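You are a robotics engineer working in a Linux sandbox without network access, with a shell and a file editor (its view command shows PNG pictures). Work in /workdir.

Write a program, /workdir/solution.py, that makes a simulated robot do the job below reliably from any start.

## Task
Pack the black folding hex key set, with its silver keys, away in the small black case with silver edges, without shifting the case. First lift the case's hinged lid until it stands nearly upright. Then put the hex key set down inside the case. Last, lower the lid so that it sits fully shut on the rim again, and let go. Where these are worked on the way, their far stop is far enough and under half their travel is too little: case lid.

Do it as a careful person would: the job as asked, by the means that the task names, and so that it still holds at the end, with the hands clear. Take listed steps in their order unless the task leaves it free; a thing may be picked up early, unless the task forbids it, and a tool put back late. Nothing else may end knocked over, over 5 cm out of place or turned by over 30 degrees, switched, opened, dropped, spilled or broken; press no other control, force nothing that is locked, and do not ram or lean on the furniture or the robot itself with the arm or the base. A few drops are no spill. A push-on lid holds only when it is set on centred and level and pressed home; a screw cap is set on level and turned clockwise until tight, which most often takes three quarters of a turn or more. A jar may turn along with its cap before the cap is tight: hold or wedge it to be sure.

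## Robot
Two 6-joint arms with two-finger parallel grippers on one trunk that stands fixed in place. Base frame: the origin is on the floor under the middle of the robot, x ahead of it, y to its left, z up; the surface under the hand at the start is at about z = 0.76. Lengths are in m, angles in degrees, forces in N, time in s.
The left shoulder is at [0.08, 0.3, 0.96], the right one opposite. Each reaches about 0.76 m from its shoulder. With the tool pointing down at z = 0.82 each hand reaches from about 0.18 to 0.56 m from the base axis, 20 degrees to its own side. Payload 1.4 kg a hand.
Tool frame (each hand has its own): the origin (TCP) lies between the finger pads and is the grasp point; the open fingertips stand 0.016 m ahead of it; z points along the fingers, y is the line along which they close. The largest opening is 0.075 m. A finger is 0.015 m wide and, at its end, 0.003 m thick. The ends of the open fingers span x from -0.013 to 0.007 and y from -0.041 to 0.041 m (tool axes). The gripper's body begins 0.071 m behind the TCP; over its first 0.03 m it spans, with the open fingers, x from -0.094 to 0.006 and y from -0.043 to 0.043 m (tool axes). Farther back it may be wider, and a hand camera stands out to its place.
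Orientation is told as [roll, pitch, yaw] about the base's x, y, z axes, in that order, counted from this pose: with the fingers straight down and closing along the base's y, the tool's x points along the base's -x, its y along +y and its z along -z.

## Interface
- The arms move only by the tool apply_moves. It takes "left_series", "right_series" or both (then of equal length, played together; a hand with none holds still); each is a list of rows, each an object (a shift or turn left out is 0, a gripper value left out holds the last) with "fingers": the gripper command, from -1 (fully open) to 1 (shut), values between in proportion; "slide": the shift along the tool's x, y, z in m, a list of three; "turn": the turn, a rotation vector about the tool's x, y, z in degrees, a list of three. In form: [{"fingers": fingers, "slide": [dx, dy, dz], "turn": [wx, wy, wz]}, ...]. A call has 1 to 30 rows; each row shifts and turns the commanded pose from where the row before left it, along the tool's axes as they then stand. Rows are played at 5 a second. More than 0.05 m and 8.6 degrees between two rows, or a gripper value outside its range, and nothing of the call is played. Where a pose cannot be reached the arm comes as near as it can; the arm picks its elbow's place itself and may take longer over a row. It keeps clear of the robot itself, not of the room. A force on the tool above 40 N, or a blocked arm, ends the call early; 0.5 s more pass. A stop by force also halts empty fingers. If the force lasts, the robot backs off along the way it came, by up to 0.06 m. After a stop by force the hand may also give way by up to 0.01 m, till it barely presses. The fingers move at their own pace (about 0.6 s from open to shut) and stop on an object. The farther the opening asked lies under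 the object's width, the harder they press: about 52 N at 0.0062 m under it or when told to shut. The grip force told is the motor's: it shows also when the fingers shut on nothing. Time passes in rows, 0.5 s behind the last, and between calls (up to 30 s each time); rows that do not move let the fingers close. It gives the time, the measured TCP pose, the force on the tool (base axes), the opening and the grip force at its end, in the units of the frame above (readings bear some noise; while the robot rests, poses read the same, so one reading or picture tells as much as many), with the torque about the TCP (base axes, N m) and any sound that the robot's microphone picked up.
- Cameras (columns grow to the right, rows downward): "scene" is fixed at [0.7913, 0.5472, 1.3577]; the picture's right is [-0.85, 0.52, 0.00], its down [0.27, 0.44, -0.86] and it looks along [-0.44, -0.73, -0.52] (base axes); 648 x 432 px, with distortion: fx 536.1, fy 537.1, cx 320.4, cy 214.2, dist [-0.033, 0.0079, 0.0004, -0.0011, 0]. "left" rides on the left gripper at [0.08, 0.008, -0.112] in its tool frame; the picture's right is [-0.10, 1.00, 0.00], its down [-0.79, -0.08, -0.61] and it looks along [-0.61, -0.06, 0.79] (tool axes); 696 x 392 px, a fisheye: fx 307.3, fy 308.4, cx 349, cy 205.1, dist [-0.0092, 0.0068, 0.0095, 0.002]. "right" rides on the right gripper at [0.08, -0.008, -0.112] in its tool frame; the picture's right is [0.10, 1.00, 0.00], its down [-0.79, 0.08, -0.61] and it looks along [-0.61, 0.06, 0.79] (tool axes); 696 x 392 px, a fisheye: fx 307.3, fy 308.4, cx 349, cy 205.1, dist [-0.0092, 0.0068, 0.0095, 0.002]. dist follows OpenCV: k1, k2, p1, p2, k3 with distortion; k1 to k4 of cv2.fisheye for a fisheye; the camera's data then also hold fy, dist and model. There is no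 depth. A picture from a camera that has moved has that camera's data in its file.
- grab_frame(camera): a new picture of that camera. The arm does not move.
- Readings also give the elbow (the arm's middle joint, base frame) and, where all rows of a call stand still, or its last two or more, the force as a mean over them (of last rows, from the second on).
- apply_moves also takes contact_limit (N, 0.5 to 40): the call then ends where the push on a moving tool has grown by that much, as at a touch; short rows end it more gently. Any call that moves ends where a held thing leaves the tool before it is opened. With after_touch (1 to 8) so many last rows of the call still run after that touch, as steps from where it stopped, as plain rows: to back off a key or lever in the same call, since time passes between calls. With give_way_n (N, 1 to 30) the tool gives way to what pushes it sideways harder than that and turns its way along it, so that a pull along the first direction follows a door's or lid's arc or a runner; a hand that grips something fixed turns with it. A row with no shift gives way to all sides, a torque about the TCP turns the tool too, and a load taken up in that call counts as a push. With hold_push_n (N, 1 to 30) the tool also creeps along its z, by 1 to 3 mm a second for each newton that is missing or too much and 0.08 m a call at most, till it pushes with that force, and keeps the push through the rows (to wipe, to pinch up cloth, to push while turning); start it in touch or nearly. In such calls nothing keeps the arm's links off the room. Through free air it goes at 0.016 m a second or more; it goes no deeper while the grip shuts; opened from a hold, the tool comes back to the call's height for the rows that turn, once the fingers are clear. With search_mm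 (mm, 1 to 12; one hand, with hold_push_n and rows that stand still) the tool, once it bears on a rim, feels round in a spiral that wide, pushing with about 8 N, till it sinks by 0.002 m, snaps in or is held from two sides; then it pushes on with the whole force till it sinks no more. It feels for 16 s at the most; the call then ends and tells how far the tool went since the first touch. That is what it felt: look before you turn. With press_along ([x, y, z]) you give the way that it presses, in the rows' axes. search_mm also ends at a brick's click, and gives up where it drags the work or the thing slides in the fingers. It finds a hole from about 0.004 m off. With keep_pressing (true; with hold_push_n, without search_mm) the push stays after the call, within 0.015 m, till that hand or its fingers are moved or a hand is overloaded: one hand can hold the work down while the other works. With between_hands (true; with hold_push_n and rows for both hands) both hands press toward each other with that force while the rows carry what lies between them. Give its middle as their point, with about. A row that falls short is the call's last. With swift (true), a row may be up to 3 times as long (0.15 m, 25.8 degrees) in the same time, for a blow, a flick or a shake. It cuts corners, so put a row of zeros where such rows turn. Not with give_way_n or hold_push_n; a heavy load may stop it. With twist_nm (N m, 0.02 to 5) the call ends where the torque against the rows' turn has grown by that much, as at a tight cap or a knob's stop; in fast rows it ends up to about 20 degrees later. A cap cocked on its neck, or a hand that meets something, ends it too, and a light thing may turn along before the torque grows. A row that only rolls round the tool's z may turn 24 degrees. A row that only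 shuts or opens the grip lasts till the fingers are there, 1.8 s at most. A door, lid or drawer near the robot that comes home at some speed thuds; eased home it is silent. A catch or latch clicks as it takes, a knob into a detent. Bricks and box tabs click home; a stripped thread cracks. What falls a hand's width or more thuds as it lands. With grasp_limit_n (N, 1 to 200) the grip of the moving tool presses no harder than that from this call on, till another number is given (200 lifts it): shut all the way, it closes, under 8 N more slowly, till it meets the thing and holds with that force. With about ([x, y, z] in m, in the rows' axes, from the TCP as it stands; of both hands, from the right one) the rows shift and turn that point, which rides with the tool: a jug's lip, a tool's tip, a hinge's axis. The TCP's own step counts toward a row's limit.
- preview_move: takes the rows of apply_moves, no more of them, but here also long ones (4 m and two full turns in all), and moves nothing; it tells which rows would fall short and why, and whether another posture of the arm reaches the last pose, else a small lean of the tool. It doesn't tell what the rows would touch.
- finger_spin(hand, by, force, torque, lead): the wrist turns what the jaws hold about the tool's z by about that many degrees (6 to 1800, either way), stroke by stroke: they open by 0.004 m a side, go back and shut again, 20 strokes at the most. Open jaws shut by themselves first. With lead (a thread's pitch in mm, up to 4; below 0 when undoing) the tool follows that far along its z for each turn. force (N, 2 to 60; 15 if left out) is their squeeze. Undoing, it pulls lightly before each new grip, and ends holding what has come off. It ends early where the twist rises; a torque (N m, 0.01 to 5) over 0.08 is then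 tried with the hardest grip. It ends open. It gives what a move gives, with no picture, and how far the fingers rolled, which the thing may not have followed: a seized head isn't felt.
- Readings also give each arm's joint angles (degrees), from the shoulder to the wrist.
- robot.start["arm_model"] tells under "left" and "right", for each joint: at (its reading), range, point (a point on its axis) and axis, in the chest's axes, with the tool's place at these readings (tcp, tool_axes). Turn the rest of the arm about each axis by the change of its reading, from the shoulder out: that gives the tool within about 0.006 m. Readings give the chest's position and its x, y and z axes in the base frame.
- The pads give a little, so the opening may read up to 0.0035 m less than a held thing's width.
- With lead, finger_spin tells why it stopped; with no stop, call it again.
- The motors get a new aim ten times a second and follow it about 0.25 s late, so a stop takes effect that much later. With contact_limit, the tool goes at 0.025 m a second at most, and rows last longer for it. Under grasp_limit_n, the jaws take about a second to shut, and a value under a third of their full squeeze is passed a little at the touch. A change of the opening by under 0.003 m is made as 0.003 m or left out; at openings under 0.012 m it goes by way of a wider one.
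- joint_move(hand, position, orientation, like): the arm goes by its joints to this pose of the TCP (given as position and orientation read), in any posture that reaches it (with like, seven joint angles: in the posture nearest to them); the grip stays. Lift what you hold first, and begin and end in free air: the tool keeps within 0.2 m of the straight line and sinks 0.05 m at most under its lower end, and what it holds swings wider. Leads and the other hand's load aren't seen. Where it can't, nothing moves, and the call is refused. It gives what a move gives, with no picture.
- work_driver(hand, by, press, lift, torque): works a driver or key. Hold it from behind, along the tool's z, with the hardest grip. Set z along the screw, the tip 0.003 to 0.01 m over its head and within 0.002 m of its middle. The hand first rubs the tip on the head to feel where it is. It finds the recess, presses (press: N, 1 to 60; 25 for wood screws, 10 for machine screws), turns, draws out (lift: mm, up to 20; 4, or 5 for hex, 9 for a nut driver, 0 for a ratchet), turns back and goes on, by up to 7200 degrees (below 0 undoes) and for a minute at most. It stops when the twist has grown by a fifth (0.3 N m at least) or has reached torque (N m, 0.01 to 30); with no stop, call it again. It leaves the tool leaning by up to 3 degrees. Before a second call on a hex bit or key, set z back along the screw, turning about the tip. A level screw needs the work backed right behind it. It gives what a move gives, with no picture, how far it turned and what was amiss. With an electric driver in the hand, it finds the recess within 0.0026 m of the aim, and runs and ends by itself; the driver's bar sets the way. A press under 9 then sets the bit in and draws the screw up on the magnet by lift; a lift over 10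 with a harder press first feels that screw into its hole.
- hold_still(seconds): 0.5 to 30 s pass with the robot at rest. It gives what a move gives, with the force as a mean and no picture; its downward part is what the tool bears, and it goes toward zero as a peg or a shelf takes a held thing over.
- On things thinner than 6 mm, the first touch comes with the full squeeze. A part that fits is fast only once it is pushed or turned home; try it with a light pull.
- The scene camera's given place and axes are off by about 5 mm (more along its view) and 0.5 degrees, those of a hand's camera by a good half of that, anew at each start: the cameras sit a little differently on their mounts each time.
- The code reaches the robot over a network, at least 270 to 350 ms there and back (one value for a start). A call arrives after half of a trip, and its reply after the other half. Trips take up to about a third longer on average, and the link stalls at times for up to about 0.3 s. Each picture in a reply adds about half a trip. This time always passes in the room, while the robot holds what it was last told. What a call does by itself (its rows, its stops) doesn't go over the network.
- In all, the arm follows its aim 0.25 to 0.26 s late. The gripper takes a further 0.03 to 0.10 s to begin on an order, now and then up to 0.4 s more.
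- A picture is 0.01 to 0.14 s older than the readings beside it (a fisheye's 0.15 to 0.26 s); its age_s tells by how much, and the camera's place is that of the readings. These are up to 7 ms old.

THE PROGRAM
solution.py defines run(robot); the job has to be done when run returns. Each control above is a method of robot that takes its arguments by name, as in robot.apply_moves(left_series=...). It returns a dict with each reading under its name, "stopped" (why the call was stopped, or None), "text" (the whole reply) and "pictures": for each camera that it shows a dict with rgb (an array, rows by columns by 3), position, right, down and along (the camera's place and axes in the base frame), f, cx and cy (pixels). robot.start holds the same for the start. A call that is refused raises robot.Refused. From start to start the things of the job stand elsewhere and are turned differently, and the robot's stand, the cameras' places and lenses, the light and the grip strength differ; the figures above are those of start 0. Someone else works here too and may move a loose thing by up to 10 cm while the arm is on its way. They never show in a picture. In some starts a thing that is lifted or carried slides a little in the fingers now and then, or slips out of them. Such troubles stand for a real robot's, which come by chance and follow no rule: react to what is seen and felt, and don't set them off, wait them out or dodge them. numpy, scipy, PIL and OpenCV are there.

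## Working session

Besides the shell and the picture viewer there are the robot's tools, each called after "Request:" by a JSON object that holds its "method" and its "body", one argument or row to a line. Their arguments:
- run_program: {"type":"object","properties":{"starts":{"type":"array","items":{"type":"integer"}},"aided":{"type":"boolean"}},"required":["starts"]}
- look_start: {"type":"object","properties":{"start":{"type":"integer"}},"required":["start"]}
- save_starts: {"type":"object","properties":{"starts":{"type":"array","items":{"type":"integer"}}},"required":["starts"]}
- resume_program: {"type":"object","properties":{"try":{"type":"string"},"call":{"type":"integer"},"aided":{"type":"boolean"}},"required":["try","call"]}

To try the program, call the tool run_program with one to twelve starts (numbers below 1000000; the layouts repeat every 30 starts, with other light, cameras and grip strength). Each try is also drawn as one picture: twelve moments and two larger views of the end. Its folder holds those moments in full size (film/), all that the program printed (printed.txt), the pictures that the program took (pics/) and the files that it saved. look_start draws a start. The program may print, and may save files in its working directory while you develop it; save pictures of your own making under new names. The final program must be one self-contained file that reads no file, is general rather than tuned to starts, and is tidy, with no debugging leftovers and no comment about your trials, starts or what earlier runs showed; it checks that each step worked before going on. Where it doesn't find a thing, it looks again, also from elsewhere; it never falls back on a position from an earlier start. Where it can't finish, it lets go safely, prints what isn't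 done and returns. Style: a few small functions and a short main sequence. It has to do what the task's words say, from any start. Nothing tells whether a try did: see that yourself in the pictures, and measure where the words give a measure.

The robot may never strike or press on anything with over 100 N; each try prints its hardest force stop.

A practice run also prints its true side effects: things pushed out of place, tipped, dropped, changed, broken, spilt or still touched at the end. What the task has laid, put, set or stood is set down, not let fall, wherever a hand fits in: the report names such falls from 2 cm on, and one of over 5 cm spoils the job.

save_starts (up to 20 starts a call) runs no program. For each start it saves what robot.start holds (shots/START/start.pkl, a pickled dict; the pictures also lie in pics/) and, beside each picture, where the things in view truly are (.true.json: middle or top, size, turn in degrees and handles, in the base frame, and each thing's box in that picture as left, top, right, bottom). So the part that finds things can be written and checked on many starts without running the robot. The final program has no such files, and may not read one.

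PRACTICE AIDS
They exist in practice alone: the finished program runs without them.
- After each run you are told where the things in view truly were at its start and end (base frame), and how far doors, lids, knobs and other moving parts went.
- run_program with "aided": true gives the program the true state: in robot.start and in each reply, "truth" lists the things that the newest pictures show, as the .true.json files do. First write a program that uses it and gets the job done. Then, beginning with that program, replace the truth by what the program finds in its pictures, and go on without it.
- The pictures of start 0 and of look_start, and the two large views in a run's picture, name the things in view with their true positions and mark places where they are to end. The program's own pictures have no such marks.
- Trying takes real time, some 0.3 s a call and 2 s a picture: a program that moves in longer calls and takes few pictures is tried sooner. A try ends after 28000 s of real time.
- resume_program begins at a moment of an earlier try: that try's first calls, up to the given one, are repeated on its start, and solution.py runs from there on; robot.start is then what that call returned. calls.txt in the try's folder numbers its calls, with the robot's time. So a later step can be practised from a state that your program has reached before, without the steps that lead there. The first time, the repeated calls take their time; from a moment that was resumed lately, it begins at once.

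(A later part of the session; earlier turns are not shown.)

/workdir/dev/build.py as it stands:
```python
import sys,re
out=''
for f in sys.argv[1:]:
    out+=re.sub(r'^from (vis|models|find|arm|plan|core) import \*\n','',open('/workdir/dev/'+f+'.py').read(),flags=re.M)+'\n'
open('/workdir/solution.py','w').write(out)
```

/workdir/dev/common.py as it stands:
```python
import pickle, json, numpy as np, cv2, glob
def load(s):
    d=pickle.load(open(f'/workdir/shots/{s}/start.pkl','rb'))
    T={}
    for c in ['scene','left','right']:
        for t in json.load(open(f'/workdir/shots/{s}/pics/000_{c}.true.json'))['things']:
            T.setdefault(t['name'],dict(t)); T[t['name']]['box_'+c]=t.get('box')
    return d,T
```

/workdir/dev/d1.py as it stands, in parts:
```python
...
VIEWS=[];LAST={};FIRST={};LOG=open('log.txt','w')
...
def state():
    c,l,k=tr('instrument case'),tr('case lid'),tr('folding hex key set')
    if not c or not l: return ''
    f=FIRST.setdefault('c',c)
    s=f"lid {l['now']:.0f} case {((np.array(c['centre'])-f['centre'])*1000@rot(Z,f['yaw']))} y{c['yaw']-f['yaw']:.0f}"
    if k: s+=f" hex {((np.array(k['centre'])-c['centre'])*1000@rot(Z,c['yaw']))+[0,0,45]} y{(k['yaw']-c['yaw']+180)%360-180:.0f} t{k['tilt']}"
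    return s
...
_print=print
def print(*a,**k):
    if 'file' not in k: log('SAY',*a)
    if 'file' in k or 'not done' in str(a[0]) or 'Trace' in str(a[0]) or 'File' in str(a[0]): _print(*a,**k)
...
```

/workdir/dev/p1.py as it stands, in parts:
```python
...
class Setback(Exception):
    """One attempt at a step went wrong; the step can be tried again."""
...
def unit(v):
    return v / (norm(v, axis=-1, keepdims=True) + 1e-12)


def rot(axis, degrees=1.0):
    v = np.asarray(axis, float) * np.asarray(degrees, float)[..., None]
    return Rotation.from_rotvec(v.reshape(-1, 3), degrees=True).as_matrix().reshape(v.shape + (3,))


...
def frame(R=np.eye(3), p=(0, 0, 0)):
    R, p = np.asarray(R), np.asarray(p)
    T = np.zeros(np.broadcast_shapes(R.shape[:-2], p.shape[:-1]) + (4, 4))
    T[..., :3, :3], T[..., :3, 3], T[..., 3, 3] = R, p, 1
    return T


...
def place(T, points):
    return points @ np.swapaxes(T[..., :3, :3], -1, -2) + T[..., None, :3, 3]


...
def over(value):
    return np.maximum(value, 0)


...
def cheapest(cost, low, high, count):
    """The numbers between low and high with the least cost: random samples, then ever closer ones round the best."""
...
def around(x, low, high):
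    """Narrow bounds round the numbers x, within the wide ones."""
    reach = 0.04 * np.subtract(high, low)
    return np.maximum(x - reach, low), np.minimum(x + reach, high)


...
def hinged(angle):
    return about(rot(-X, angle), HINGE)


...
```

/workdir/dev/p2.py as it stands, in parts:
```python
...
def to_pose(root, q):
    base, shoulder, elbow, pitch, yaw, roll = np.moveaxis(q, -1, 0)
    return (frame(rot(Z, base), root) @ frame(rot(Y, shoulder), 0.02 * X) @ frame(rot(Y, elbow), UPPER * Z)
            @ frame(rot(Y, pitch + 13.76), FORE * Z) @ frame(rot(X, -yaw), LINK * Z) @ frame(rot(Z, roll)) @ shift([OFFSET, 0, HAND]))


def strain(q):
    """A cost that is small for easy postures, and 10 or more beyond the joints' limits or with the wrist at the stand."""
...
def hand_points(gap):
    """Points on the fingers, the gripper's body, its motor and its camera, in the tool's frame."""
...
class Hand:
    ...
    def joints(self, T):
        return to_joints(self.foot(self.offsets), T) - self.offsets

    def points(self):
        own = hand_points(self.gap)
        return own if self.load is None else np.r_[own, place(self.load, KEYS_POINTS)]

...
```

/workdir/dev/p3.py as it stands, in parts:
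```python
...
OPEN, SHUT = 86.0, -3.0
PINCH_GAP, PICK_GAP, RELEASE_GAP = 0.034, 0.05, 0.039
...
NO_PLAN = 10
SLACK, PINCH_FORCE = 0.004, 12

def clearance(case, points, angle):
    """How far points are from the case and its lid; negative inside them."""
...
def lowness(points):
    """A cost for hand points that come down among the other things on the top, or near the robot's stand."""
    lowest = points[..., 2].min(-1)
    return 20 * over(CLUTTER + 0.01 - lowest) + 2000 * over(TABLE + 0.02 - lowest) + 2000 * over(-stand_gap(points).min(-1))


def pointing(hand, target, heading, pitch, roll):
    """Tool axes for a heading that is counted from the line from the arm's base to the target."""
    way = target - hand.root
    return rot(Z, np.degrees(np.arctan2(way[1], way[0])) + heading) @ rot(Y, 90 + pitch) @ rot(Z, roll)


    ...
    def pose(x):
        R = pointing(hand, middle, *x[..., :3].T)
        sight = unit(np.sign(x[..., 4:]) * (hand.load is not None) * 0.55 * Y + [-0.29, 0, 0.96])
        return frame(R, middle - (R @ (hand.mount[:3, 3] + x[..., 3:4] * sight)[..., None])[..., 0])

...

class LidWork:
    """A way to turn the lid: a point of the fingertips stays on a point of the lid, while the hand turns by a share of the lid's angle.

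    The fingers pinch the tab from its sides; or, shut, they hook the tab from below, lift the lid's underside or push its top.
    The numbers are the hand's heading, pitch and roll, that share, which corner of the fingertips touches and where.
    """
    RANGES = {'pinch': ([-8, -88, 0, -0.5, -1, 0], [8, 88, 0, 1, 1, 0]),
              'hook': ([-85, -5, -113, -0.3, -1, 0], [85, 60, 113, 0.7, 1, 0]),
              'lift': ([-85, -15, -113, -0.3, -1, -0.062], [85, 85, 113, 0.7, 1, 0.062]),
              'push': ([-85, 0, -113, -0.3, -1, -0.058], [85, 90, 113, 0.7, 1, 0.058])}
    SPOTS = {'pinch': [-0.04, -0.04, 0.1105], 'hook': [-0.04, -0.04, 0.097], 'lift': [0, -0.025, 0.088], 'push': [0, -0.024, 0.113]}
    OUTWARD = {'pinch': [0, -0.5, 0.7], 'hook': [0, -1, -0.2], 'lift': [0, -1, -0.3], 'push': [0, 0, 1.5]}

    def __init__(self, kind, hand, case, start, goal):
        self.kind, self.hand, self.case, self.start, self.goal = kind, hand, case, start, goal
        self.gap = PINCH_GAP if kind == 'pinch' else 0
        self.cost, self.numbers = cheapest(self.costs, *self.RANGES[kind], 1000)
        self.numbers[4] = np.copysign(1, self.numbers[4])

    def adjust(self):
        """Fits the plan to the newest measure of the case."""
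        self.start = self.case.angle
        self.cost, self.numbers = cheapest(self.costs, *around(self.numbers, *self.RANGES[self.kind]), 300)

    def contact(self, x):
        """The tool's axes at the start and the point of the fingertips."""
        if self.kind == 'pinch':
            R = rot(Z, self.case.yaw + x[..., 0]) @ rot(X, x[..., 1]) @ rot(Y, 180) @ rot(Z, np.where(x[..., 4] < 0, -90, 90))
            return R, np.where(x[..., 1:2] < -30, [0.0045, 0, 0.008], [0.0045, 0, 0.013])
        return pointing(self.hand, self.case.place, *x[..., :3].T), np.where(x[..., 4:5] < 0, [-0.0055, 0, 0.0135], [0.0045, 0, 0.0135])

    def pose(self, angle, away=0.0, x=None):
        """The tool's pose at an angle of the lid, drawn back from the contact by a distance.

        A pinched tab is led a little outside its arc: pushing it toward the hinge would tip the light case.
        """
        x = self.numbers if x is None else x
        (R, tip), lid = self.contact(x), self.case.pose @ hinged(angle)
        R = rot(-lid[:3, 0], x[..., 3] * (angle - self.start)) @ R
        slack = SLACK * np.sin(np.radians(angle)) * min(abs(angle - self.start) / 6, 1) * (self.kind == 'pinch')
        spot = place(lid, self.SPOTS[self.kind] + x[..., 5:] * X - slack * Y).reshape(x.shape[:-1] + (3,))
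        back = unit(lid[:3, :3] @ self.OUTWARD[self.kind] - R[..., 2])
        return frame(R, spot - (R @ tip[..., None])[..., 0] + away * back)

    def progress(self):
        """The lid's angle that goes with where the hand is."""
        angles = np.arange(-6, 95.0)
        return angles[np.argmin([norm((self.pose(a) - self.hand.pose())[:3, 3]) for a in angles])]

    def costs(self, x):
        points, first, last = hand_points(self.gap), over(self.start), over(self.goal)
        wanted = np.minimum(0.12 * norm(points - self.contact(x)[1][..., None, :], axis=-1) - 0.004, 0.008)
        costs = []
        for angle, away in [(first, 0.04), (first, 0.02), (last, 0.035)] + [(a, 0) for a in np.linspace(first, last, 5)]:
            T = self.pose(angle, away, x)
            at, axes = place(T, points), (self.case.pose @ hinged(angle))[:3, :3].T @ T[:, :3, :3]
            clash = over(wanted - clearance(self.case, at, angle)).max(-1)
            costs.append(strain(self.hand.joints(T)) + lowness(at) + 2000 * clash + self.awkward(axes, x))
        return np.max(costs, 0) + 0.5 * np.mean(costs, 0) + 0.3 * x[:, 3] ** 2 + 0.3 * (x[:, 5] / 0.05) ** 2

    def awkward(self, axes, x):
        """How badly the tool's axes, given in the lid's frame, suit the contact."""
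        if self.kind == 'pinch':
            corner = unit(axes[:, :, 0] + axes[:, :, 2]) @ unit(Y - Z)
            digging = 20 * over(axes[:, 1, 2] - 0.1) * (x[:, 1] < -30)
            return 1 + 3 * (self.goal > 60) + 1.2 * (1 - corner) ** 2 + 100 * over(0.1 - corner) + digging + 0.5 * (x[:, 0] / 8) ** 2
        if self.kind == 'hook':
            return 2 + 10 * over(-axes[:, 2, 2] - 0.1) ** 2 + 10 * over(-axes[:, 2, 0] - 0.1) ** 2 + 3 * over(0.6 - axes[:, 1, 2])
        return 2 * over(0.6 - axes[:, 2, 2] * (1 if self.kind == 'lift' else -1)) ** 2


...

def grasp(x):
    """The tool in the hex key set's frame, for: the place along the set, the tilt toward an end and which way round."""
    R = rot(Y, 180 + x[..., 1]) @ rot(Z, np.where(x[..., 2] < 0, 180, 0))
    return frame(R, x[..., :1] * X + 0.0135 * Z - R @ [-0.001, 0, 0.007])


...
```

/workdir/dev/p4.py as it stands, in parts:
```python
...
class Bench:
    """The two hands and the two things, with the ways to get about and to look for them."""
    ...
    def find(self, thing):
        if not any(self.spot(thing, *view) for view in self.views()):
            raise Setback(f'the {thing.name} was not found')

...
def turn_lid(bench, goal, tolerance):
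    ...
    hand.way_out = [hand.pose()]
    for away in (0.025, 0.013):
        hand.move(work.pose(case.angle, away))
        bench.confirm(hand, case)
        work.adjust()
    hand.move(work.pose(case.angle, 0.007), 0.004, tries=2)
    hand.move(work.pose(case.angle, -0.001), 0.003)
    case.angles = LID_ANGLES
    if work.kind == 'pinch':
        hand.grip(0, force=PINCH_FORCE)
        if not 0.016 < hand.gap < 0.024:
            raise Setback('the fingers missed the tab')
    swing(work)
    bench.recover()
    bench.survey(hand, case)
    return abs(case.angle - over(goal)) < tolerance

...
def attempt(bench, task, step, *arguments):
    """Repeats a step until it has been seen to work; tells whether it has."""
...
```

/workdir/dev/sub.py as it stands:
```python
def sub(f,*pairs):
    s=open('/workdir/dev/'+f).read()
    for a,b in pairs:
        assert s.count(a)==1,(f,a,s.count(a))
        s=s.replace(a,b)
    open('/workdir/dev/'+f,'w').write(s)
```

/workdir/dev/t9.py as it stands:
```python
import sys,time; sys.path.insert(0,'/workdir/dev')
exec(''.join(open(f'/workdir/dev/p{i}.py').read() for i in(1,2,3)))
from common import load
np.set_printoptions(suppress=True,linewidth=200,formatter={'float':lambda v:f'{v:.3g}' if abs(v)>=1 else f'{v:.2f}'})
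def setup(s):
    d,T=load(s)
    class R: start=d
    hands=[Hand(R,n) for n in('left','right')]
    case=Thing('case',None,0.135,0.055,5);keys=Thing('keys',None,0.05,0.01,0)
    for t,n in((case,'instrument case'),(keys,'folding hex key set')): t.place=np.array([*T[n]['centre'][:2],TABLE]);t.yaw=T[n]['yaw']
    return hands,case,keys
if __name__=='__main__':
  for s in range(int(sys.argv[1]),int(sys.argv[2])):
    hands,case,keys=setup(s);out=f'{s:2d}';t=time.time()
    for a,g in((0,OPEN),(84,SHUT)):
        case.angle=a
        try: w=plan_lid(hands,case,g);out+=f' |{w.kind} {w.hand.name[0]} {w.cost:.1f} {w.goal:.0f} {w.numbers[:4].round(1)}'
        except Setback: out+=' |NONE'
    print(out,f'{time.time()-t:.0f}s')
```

```bash
cd /workdir; f(){ awk -v a=$2 -v b=$3 '{n=substr($1,2)+0} n>=a&&n<=b' runs/$1/log.txt | sed 's/ hex .*//' | grep -v SAY| cut -c1-120; }; f 023_start25 258 277; echo; f 023_start8 119 133; sed -n 262,274p runs/023_start25/calls.txt | cut -c1-200
```

```text
[259] l travel [-18.0 26.0 72.0 22.0 -21.0 20.0] [-0.0 -0.5 0.5 -0.4 0.6 -0.4]
[261] l case 12 q0.82 [1.5 -1.9 -3.8 -0.3 -0.1 -0.0 -0.1 2.7] a72.7 lid 71 case [-11.3 15.8 0.0] y-5
[261] plan push right 0.0 -3.0 [6.1 48.1 -76.0 0.0 1.0 0.0]
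[262] r grip 0.075 {} -> 0.0748 lid 71 case [-11.3 15.8 0.0] y-5
[264] r travel [34.0 30.0 63.0 33.0 -3.0 -71.0] [-0.1 -0.2 1.5 -1.4 0.1 0.2]
[266] r case 12 q0.71 [-5.7 5.3 0.6 -0.6 -0.5 0.1 -0.1 -13.0] a71.0 lid 71 case [-11.3 15.8 0.0] y-5
[267] r grip 0 {} -> 0.0 lid 71 case [-11.3 15.8 0.0] y-5
[268] r travel [30.0 28.0 82.0 2.0 -2.0 99.0] [0.2 0.9 -0.4 0.5 -0.3 -0.1]
[269]   move [-0.2 -1.0 -2.0] 0.0 [-1.5 0.0 -0.3] lid 71 case [33.8 -44.4 0.0] y4
[271] r case 3 q0.34 [36.5 21.3 5.3 2.1 3.1 1.4 4.0 0.3] a71.3 lid 71 case [33.8 -44.4 0.0] y4
[272]   move [-1.4 -2.4 -5.9] 0.0 [0.9 -0.3 -2.9] lid 71 case [33.8 -44.4 0.0] y4
[274] l travel [-17.0 25.0 73.0 23.0 -22.0 13.0] [0.1 -0.4 0.2 -0.8 0.4 -0.1]
[276] l case 12 q0.83 [65.8 37.5 -2.6 7.6 0.0 -0.7 0.6 6.0] a76.0 lid 71 case [33.8 -44.4 0.0] y4
[276] plan push left 0.0 -3.0 [2.5 40.0 -94.7 0.0 -1.0 0.0]
[277] l grip 0.075 {} -> 0.0752 lid 71 case [33.8 -44.4 0.0] y4

[119] l case 12 q0.79 [-11.7 -0.6 -0.0 -3.6 -0.0 1.6 0.1 -4.9] a79.1 lid 75 case [8.7 12.6 0.0] y-4
[119] plan push left 0.0 -3.0 [-5.7 37.5 94.9 -0.0 1.0 0.0]
[120] l grip 0.075 {} -> 0.0749 lid 75 case [8.7 12.6 0.0] y-4
[121] l travel [-22.0 34.0 63.0 30.0 -1.0 97.0] [0.2 0.7 -0.1 -0.3 -0.5 -0.2]
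[123] l case 12 q0.79 [1.2 1.6 -3.9 -0.2 0.9 -0.4 -0.3 19.1] a74.1 lid 75 case [8.7 12.6 0.0] y-4
[124] l grip 0 {} -> 0.0 lid 75 case [8.7 12.6 0.0] y-4
[125] l travel [-18.0 35.0 80.0 -5.0 2.0 -102.0] [-0.2 -0.4 -0.4 0.4 -0.2 0.1]
[126]   move [-1.3 0.3 -3.3] 0.0 [-6.7 1.4 0.0] lid 75 case [21.2 -72.2 0.0] y0
[128] l case 3 q0.06 [-1.8 22.1 -0.4 0.2 -0.5 -0.8 0.2 0.0] a74.1 lid 75 case [21.2 -72.2 0.0] y0
[129]   move [2.3 2.0 1.0] 0.0 [9.8 -2.4 -0.3] lid 75 case [21.2 -72.2 0.0] y0
[130] l travel [-17.0 37.0 57.0 34.0 1.0 -104.0] [-0.3 -1.0 0.7 -0.8 0.4 0.4]
[132] l case 12 q0.83 [79.9 11.8 -3.0 2.9 0.0 -0.6 1.2 7.7] a77.7 lid 75 case [21.2 -72.2 0.0] y0
[132] plan push left 1.0 -3.0 [17.4 9.1 -98.0 0.1 1.0 0.1]
[133] l grip 0.075 {} -> 0.0746 lid 75 case [21.2 -72.2 0.0] y0
262 578.7 s apply_moves
263 580.9 s joint_move
264 582.9 s joint_move
265 584.7 s hold_still
266 585.1 s grab_frame
267 592.4 s apply_moves
268 594.5 s joint_move
269 596.2 s apply_moves
270 598.0 s hold_still
271 598.4 s grab_frame
272 600.4 s apply_moves
273 602.6 s joint_move
274 604.5 s joint_move
```

```bash
cd /workdir; cat > dev/t43.py <<'E'
import sys; sys.argv=['x']
exec(open('/workdir/dev/t9.py').read().split("if __name__")[0])
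for s,h,p,yaw,a,q0,q1 in((25,1,[650-15.8,25-11.3],84,71,[34,30,63,33,-3,-71],[30,28,82,2,-2,99]),(8,0,[728-12.6,59+8.7],89,75,[-22,34,63,30,-1,97],[-18,35,80,-5,2,-102])):
    hands,case,keys=setup(s);hand=hands[h];case.place[:2]=np.array(p)/1e3;case.yaw=yaw;case.angle=a;hand.gap=0
    for t in np.linspace(0,1,11):
        q=np.array(q0)*(1-t)+t*np.array(q1);at=place(hand.pose(q),hand.points());c=clearance(case,at,a)
        print(s,round(t,1),(hand.pose(q)[:3,3]*1e3).round(),round(c.min()*1e3),c.argmin(),round(at[:,2].min()*1e3))
E
OMP_NUM_THREADS=1 python3 dev/t43.py; ls runs/023_start25/film runs/023_start25/pics | tail -30
```

```text
25 0.0 [543 -37 979] 56 0 964
25 0.1 [537 -38 968] 54 0 952
25 0.2 [531 -36 958] 57 0 941
25 0.3 [526 -30 949] 59 2 932
25 0.4 [522 -21 943] 60 2 927
25 0.5 [520 -11 940] 61 2 924
25 0.6 [521 -0.00 940] 61 2 924
25 0.7 [524 9 943] 59 2 927
25 0.8 [530 17 949] 57 2 934
25 0.9 [538 22 956] 52 3 943
25 1.0 [547 23 964] 48 3 951
8 0.0 [609 124 959] 59 1 944
8 0.1 [604 130 946] 61 1 931
8 0.2 [598 131 933] 65 1 917
8 0.3 [592 128 922] 66 3 905
8 0.4 [588 120 913] 66 3 897
8 0.5 [587 109 908] 65 3 892
8 0.6 [590 97 907] 62 3 891
8 0.7 [596 87 910] 57 2 894
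8 0.8 [605 79 916] 49 2 901
8 0.9 [616 76 925] 41 2 912
8 1.0 [628 78 936] 33 2 923
231_right.json
231_right.png
237_right.json
237_right.png
240_right.json
240_right.png
268_right.json
268_right.png
272_right.json
272_right.png
278_right.json
278_right.png
281_right.json
281_right.png
305_left.json
305_left.png
310_right.json
310_right.png
316_right.json
316_right.png
321_left.json
321_left.png
325_left.json
325_left.png
331_left.json
331_left.png
334_left.json
334_left.png
361_left.json
361_left.png
```

```bash
cd /workdir/dev; cat > x4.py <<'E'
def _run(robot):
    class R:
        Refused=robot.Refused
        def __getattr__(s,n): return getattr(robot,n)
    r=robot.apply_moves(right_series=[{}]);_print(state(),r['right_joint angles'])
    root=np.array([0.06,-0.3,0.96]);signs,zeros=np.array([1,1,1,1,-1,1]),np.array([0,0,13.76,0,90,0])
    q0,q1=np.array([34,30,63,33,-3,-71.]),np.array([30,28,82,2,-2,99.])
    for t in (0.25,0.5,0.75,1):
        q=q0+t*(q1-q0);T=to_pose(root,q)
        angles = Rotation.from_matrix(T[:3, :3] @ rot(Y, 180)).as_euler('xyz', degrees=True)
        r=robot.joint_move(hand='right', position=T[:3, 3].tolist(), orientation=angles.tolist(), like=np.insert(q * signs + zeros, 2, 0).tolist())
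        r=robot.apply_moves(right_series=[{}]);_print(t,r['time'],state(),r['right_joint angles'])
    VIEWS.append(np.zeros((320,320,3),np.uint8))
E
python3 build.py p1 p2 p3 p4 d1 x4; sed -n 1,12p ../runs/023_start25/calls.txt
```

```text
1 1.8 s joint_move
2 3.7 s joint_move
3 4.1 s grab_frame
4 13.1 s joint_move
5 15.0 s hold_still
6 15.3 s grab_frame
7 18.7 s apply_moves
8 19.9 s joint_move
9 21.1 s joint_move
10 22.2 s joint_move
11 23.9 s apply_moves
12 25.8 s hold_still
```

Request:
{"method": "resume_program", "body": {
  "try": "023_start25",
  "call": 267,
  "aided": true
}}

```text
start 25: the program ran to its end; ended at 603 s after 9 calls; force stops 0; side effects: meter case was pushed out of place; picture: runs/024_start25/film.png
truly, at the start (base frame, m): case lid middle [0.65, 0.025, 0.861], turned to -0.0 degrees (shut 0.0, open 88.0); folding hex key set middle [0.503, -0.042, 0.77], turned -147.0 degrees; instrument case middle [0.65, 0.025, 0.805], turned 89.0 degrees; mode switch middle [0.526, -0.351, 0.823], slid to 0.0 (shut 0.0, open 0.016); cycle key middle [0.553, -0.321, 0.82], slid to -0.0 (shut 0.0, open 0.003); printed wedge middle [0.383, -0.169, 0.764], turned -135.0 degrees; driver power switch middle [0.556, -0.38, 0.823], slid to 0.0 (shut 0.0, open 0.016); close key middle [0.576, -0.298, 0.82], slid to -0.0 (shut 0.0, open 0.003); steel base plate middle [0.425, -0.456, 0.766], turned -135.0 degrees; claw driver middle [0.573, -0.332, 0.788], turned -135.0 degrees; open key middle [0.6, -0.274, 0.82], slid to -0.0 (shut 0.0, open 0.003); thinnest hex key middle [0.495, -0.057, 0.782], turned to 17.0 degrees (shut 0.0, open 180.0); thin hex key middle [0.496, -0.052, 0.782], turned to 13.0 degrees (shut 0.0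, open 180.0); thick hex key middle [0.496, -0.045, 0.781], turned to 9.0 degrees (shut 0.0, open 180.0); thickest hex key middle [0.496, -0.038, 0.779], turned to 3.8 degrees (shut 0.0, open 180.0); wooden test cylinder middle [0.725, -0.378, 0.815], turned -135.0 degrees
truly, at the end (base frame, m): case lid middle [0.659, 0.056, 0.889], turned to 71.4 degrees (shut 0.0, open 88.0); folding hex key set middle [0.503, -0.042, 0.77], turned -147.0 degrees; instrument case middle [0.695, 0.058, 0.805], turned 93.0 degrees; thickest hex key middle [0.496, -0.038, 0.779], turned to 3.8 degrees (shut 0.0, open 180.0); thick hex key middle [0.496, -0.045, 0.781], turned to 9.0 degrees (shut 0.0, open 180.0); thin hex key middle [0.496, -0.052, 0.782], turned to 13.0 degrees (shut 0.0, open 180.0); thinnest hex key middle [0.495, -0.057, 0.782], turned to 17.0 degrees (shut 0.0, open 180.0); socket middle [0.735, 0.185, 0.774], turned -135.0 degrees; printed wedge middle [0.383, -0.169, 0.764], turned -135.0 degrees; open key middle [0.6, -0.274, 0.82], slid to -0.0 (shut 0.0, open 0.003); close key middle [0.576, -0.298, 0.82], slid to -0.0 (shut 0.0, open 0.003); cycle key middle [0.553, -0.321, 0.82], slid to -0.0 (shut 0.0, open 0.003); claw driver middle [0.573, -0.332, 0.788], turned -135.0 degrees; mode switch middle [0.526, -0.351, 0.823], slid to 0.0 (shut 0.0, open 0.016); driver power switch middle [0.556, -0.38, 0.823], slid to 0.0 (shut 0.0, open 0.016); motor plug middle [0.92, -0.086, 0.768], turned -135.0 degrees
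truly, parts that move: case lid turns from 0 (shut) to 88 (open) degrees: -0 at the start, -0 to 78.1 on the way, 71.4 at the end; mode switch slides from 0 (shut) to 16 (open) mm: 0 at the start, 0 to 0 on the way, 0 at the end; cycle key slides from 0 (shut) to 3 (open) mm: -0 at the start, -0 to -0 on the way, -0 at the end; driver power switch slides from 0 (shut) to 16 (open) mm: 0 at the start, 0 to 0 on the way, 0 at the end; close key slides from 0 (shut) to 3 (open) mm: -0 at the start, -0 to -0 on the way, -0 at the end; open key slides from 0 (shut) to 3 (open) mm: -0 at the start, -0 to -0 on the way, -0 at the end; thinnest hex key turns from 0 (shut) to 180 (open) degrees: 17 at the start, 17 to 17 on the way, 17 at the end; thin hex key turns from 0 (shut) to 180 (open) degrees: 13 at the start, 13 to 13 on the way, 13 at the end
lid 71 case [0.0 0.0 0.0] y0 hex [-69.4 124.4 10.0] y129 t0 [34.3, 29.3, 0.0, 76.8, 32.2, 92.8, -70.7]
0.25 595.8 lid 71 case [0.0 0.0 0.0] y0 hex [-69.4 124.4 10.0] y129 t0 [33.2, 29.4, 0.0, 81.5, 25.3, 92.8, -28.7]
0.5 598.1 lid 71 case [0.0 0.0 0.0] y0 hex [-69.4 124.4 10.0] y129 t0 [32.2, 29.5, 0.0, 86.0, 17.7, 92.5, 13.7]
0.75 600.6 lid 71 case [50.1 -56.1 0.0] y9 hex [-89.8 197.0 10.0] y120 t0 [31.2, 29.5, 0.0, 90.7, 10.3, 92.3, 56.3]
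1 603.0 lid 71 case [50.1 -56.1 0.0] y9 hex [-89.8 197.0 10.0] y120 t0 [30.2, 28.9, 0.0, 95.6, 2.1, 92.2, 98.7]
```

```bash
cd /workdir; grep -rl "meter" --include=*.json --include=*.txt --include=*.md --include=*.py . 2>/dev/null | head; python3 - <<'E'
import sys; sys.path.insert(0,'dev')
from common import load
names={}
for s in range(30):
    d,T=load(s)
    for n in T: names.setdefault(n,[]).append(s)
print({n:len(v) for n,v in names.items()})
E
```

```text
{'case lid': 30, 'folding hex key set': 30, 'instrument case': 30, 'mode switch': 29, 'cycle key': 30, 'printed wedge': 30, 'driver power switch': 26, 'close key': 30, 'steel base plate': 30, 'claw driver': 30, 'open key': 30, 'thinnest hex key': 28, 'thin hex key': 27, 'thick hex key': 27, 'thickest hex key': 27, 'flat mailer': 10, 'wooden test cylinder': 29, 'socket': 4, 'driver mains cord': 3}
```

View /workdir/runs/024_start25/film.png

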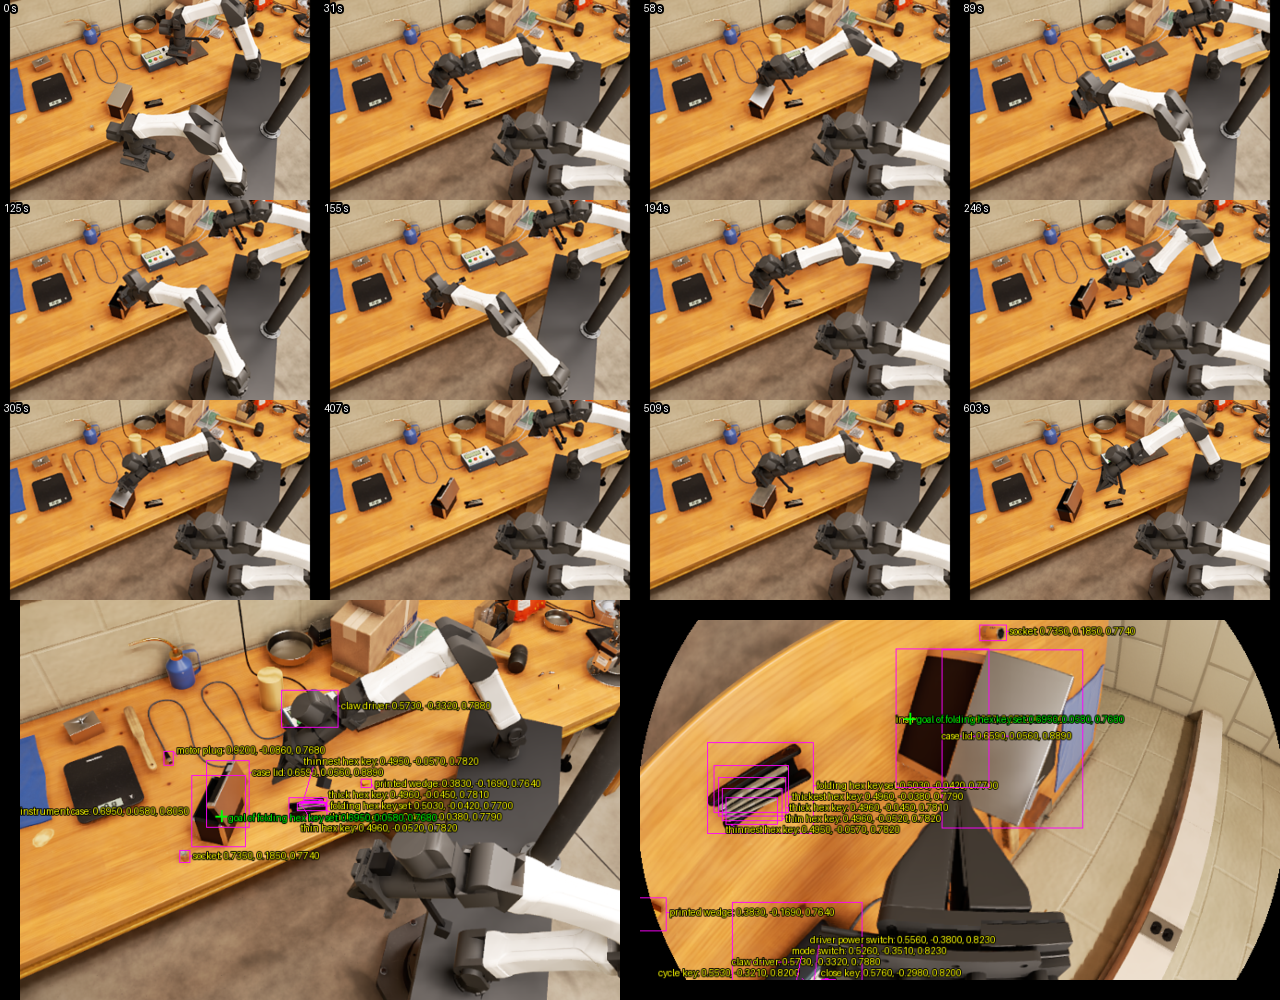

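```bash
cd /workdir; ls runs/024_start25/film; python3 - <<'E'
import cv2,glob,numpy as np
f=sorted(glob.glob('/workdir/runs/024_start25/film/*'))
f=[x for x in f if 'scene' in x] or f
a,b=cv2.imread(f[0]),cv2.imread(f[11] if len(f)>11 else f[-1])
d=cv2.absdiff(a,b);cv2.imwrite('viz/d.png',np.hstack([b,np.clip(d*3.0,0,255).astype(np.uint8)]))
E
```

```text
00_0s.png
01_31s.png
02_58s.png
03_89s.png
04_125s.png
05_155s.png
06_194s.png
07_246s.png
08_305s.png
09_407s.png
10_509s.png
11_603s.png
```

View /workdir/viz/d.png

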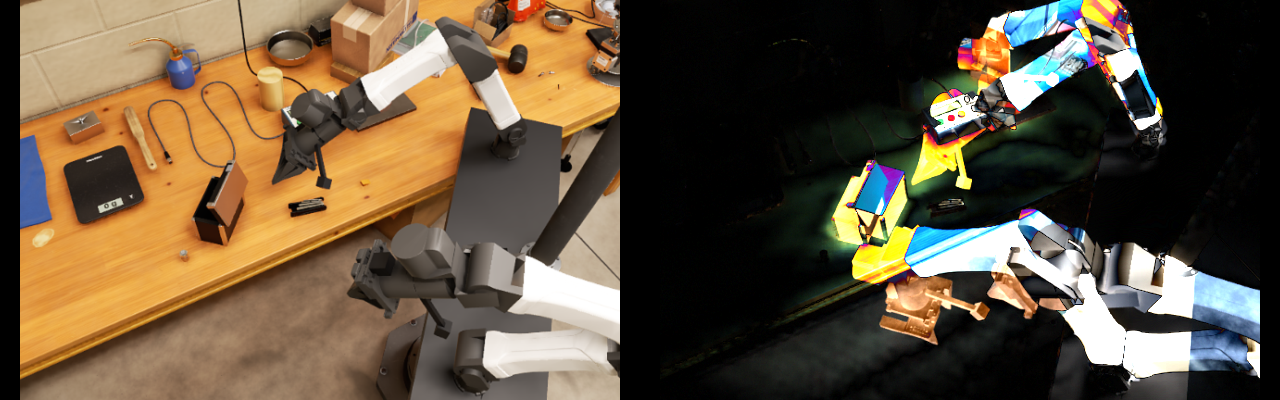

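```bash
cd /workdir/dev; python3 - <<'E'
s=open('p3.py').read()
a=s.index('class LidWork:');b=s.index('def grasp(x):')
new='''class LidWork:
    """A way to turn the lid: a point of the fingertips stays on a point of the lid, while the hand turns by a share of the lid's angle.

    The fingers pinch the tab by its sides, from the front or, to draw it, from behind the hinge; or, shut, they hook the tab
    from below, lift the lid's underside or push its top. The numbers are the hand's heading, pitch and roll, that share,
    which corner of the fingertips touches and where along the lid.
    """
    RANGES = {'pinch': ([-8, -30, 0, -0.5, -1, 0], [8, 88, 0, 1, 1, 0]),
              'draw': ([-8, -88, 0, -0.5, -1, 0], [8, -30, 0, 1, 1, 0]),
              'hook': ([-85, -5, -113, -0.3, -1, 0], [85, 60, 113, 0.7, 1, 0]),
              'lift': ([-85, -15, -113, -0.3, -1, -0.045], [85, 85, 113, 0.7, 1, 0.045]),
              'push': ([-85, 0, -113, -0.3, -1, -0.058], [85, 90, 113, 0.7, 1, 0.058])}
    SPOTS = {'pinch': [-0.04, -0.04, 0.1105], 'draw': [-0.04, -0.04, 0.1105], 'hook': [-0.04, -0.04, 0.097],
             'lift': [0, -0.025, 0.088], 'push': [0, -0.024, 0.113]}
    OUTWARD = {'pinch': [0, -0.5, 0.7], 'hook': [0, -1, -0.2], 'lift': [0, -1, -0.3], 'push': [0, 0, 1.5]}

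    def __init__(self, kind, hand, case, start, goal):
        self.kind, self.hand, self.case, self.start, self.goal = kind, hand, case, start, goal
        self.gap = PINCH_GAP if kind in ('pinch', 'draw') else 0
        self.cost, self.numbers = cheapest(self.costs, *self.RANGES[kind], 1000)
        self.numbers[4] = np.copysign(1, self.numbers[4])

    def adjust(self):
        """Fits the plan to the newest measure of the case."""
        self.start = self.case.angle
        self.cost, self.numbers = cheapest(self.costs, *around(self.numbers, *self.RANGES[self.kind]), 300)

    def contact(self, x):
        """The tool's axes at the start and the point of the fingertips."""
        if self.gap:
            R = rot(Z, self.case.yaw + x[..., 0]) @ rot(X, x[..., 1]) @ rot(Y, 180) @ rot(Z, np.where(x[..., 4] < 0, -90, 90))
            return R, np.array([0.0045, 0, 0.006 if self.kind == 'draw' else 0.013])
        return pointing(self.hand, self.case.place, *x[..., :3].T), np.where(x[..., 4:5] < 0, [-0.0055, 0, 0.0135], [0.0045, 0, 0.0135])

    def pose(self, angle, away=0.0, x=None):
        """The tool's pose at an angle of the lid, drawn back from the contact by a distance.

        A pinched tab is led a little outside its arc: pushing it toward the hinge would tip the light case.
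        """
        x = self.numbers if x is None else x
        (R, tip), lid = self.contact(x), self.case.pose @ hinged(angle)
        R = rot(-lid[:3, 0], x[..., 3] * (angle - self.start)) @ R
        slack = SLACK * min(abs(angle - self.start) / 6, 1) * (self.gap > 0 and angle > 15)
        spot = place(lid, self.SPOTS[self.kind] + x[..., 5:] * X - slack * Y).reshape(x.shape[:-1] + (3,))
        back = unit(R @ [-1, 0, -0.3] if self.kind == 'draw' else lid[:3, :3] @ self.OUTWARD[self.kind] - R[..., 2])
        return frame(R, spot - (R @ tip[..., None])[..., 0] + away * back)

    def progress(self):
        """The lid's angle that goes with where the hand is."""
        angles = np.arange(-6, 95.0)
        return angles[np.argmin([norm((self.pose(a) - self.hand.pose())[:3, 3]) for a in angles])]

    def costs(self, x):
        points, first, last = hand_points(self.gap), over(self.start), over(self.goal)
        wanted = np.minimum(0.12 * norm(points - self.contact(x)[1][..., None, :], axis=-1) - 0.004, 0.008)
        costs = []
        for angle, away in [(first, 0.04), (first, 0.02), (last, 0.035)] + [(a, 0) for a in np.linspace(first, last, 5)]:
            T = self.pose(angle, away, x)
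            at, axes = place(T, points), (self.case.pose @ hinged(angle))[:3, :3].T @ T[:, :3, :3]
            clash = over(wanted - clearance(self.case, at, angle)).max(-1)
            costs.append(strain(self.hand.joints(T)) + lowness(at) + 2000 * clash + self.awkward(axes, x))
        return np.max(costs, 0) + 0.5 * np.mean(costs, 0) + 0.3 * x[:, 3] ** 2 + 0.3 * (x[:, 5] / 0.05) ** 2

    def awkward(self, axes, x):
        """How badly the tool's axes, given in the lid's frame, suit the contact."""
        if self.gap:
            corner = unit(axes[:, :, 0] + axes[:, :, 2]) @ unit(Y - Z)
            own = 20 * over(axes[:, 1, 2] - 0.1) + (self.start > 20) if self.kind == 'draw' else 3 * (self.goal > 60)
            return 1 + own + 1.2 * (1 - corner) ** 2 + 100 * over(0.1 - corner) + 0.5 * (x[:, 0] / 8) ** 2
        if self.kind == 'hook':
            return 2 + 10 * over(-axes[:, 2, 2] - 0.1) ** 2 + 10 * over(-axes[:, 2, 0] - 0.1) ** 2 + 3 * over(0.6 - axes[:, 1, 2])
        return (4 if self.kind == 'lift' else 2) * over(0.6 - axes[:, 2, 2] * (1 if self.kind == 'lift' else -1)) ** 2


def plan_lid(hands, case, goal, tried):
    """The first stroke of the easiest way to turn the lid to the goal in one or two; ways tried again and again give place."""
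    def strokes(start, end):
        suits = {'pinch': end > 20, 'draw': start < end, 'hook': start < end < 60, 'lift': 15 < start < end, 'push': end < start}
        return [LidWork(kind, hand, case, start, end) for kind in suits if suits[kind] for hand in hands]

    half = 0.55 * goal + 0.45 * case.angle
    rest = min(work.cost for work in strokes(half, goal)) + 0.5
    works = [work for work in strokes(case.angle, goal) + strokes(case.angle, half) if work.cost < NO_PLAN]
    if not works:
        raise Setback('the lid is out of reach')
    return min(works, key=lambda work: work.cost + rest * (work.goal != goal) + over(tried.count((work.kind, work.hand)) - 1))


'''
s=s[:a]+new+s[b:]
s=s.replace("SLACK, PINCH_FORCE = 0.004, 12","SLACK, PINCH_FORCE = 0.0012, 4.5")
open('p3.py','w').write(s)
from sub import sub
sub('p4.py',("if work.kind == 'pinch':","if work.gap:"))
E
cat > t44.py <<'E'
import sys
exec(open('/workdir/dev/t9.py').read().split("if __name__")[0])
for s in range(int(sys.argv[1]),int(sys.argv[2])):
    hands,case,keys=setup(s);out=f'{s:2d} {case.place[0]*1e3:.0f} y{case.yaw:.0f}';t=time.time()
    for a,g in((0,OPEN),(45,OPEN),(68,OPEN)):
        case.angle=a
        try: w=plan_lid(hands,case,g,[]);out+=f' |{w.kind} {w.hand.name[0]} {w.cost:.1f} g{w.goal:.0f} p{w.numbers[1]:.0f}'+(f' x{w.numbers[5]*1e3:.0f}' if w.kind=='lift' else '')
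        except Setback: out+=' |NONE'
    print(out,flush=True)
E
export OMP_NUM_THREADS=1 OPENBLAS_NUM_THREADS=1; (python3 t44.py 0 15 > /tmp/a & python3 t44.py 15 30 > /tmp/b; wait; cat /tmp/a /tmp/b)
```

```text
 0 579 y-135 |pinch l 1.5 g47 p60 |lift l 0.0 g86 p6 x-0 |lift l 0.0 g86 p6 x0
 1 375 y135 |pinch r 1.5 g47 p-23 |lift l 0.1 g86 p-3 x-5 |lift l 0.1 g86 p0 x2
 2 641 y47 |draw r 2.4 g86 p-62 |lift r 0.6 g86 p-5 x-36 |lift r 0.3 g86 p-6 x-2
 3 565 y-90 |pinch r 1.6 g47 p60 |lift l 0.0 g86 p1 x3 |lift r 0.0 g86 p26 x-0
 4 608 y-127 |pinch l 1.5 g47 p60 |lift l 0.0 g86 p6 x-0 |lift l 0.0 g86 p17 x0
 5 366 y32 |pinch r 1.5 g47 p-21 |lift r 0.5 g86 p14 x-12 |lift r 0.1 g86 p28 x-0
 6 503 y-139 |pinch l 1.5 g47 p60 |lift l 0.0 g86 p1 x0 |lift l 0.0 g86 p5 x-0
 7 672 y-54 |pinch r 1.5 g47 p60 |lift r 0.0 g86 p7 x-1 |lift r 0.0 g86 p8 x0
 8 728 y93 |draw l 5.2 g86 p-84 |draw l 3.1 g86 p-80 |draw r 3.0 g86 p-80
 9 611 y67 |draw r 1.7 g86 p-42 |draw l 3.1 g86 p-80 |lift r 2.1 g86 p12 x-22
10 606 y71 |draw r 1.7 g86 p-43 |draw l 3.1 g86 p-74 |lift r 2.5 g86 p12 x-40
11 708 y-146 |pinch l 2.0 g47 p65 |lift l 0.0 g86 p-4 x1 |lift l 0.0 g86 p10 x-0
12 392 y-135 |pinch l 1.5 g47 p60 |lift l 0.0 g86 p11 x-2 |lift l 0.0 g86 p25 x0
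13 589 y-30 |pinch r 1.6 g47 p60 |lift r 0.0 g86 p3 x-0 |lift r 0.0 g86 p14 x0
14 649 y-71 |pinch r 1.5 g47 p60 |lift r 0.0 g86 p5 x0 |lift r 0.0 g86 p8 x-0
15 678 y177 |hook l 3.4 g47 p13 |lift l 0.1 g86 p-5 x-0 |lift l 0.1 g86 p-4 x3
16 442 y-71 |pinch r 1.6 g47 p47 |lift l 0.2 g86 p9 x-7 |lift r 0.0 g86 p32 x0
17 706 y-102 |pinch l 1.5 g47 p60 |lift l 0.0 g86 p2 x-0 |lift l 0.0 g86 p25 x-0
18 532 y72 |draw l 1.7 g86 p-44 |lift r 1.1 g86 p-3 x-13 |lift r 0.7 g86 p12 x1
19 601 y28 |draw l 2.0 g86 p-60 |lift r 0.2 g86 p-1 x11 |lift r 0.1 g86 p-5 x-0
20 682 y62 |draw l 1.9 g86 p-59 |draw l 3.0 g86 p-73 |lift r 1.9 g86 p3 x-45
21 466 y-142 |pinch l 1.5 g47 p60 |lift l 0.0 g86 p8 x-0 |lift l 0.0 g86 p2 x-0
22 431 y-149 |pinch l 1.5 g47 p60 |lift l 0.0 g86 p9 x-0 |lift l 0.0 g86 p26 x-0
23 730 y60 |draw l 3.0 g86 p-71 |draw l 3.0 g86 p-72 |lift r 2.6 g86 p1 x-45
24 636 y175 |hook l 3.4 g47 p12 |lift l 0.1 g86 p-5 x3 |lift l 0.0 g86 p-2 x5
25 650 y89 |draw r 2.2 g86 p-63 |draw r 3.1 g86 p-72 |draw r 3.1 g86 p-80
26 512 y162 |draw r 1.7 g86 p-44 |lift l 0.1 g86 p-3 x-3 |lift l 0.0 g86 p-2 x1
27 605 y136 |draw r 1.8 g86 p-54 |lift l 0.3 g86 p-5 x16 |lift l 0.2 g86 p-1 x11
28 677 y39 |draw l 2.2 g86 p-63 |lift r 0.5 g86 p-5 x-30 |lift r 0.3 g86 p-5 x-15
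29 370 y53 |pinch r 1.5 g47 p-22 |lift r 1.0 g86 p14 x9 |lift r 0.4 g86 p22 x8
```

```bash
cd /workdir/dev; cat > x5.py <<'E'
def _run(robot):
    bench=Bench(robot);bench.find(bench.case)
    for n in range(3):
        attempt(bench,'opening',turn_lid,OPEN,6)
        attempt(bench,'shutting',turn_lid,SHUT,2.5)
E
python3 build.py p1 p2 p3 p4 d1 x5
```

```text
(no output)
```

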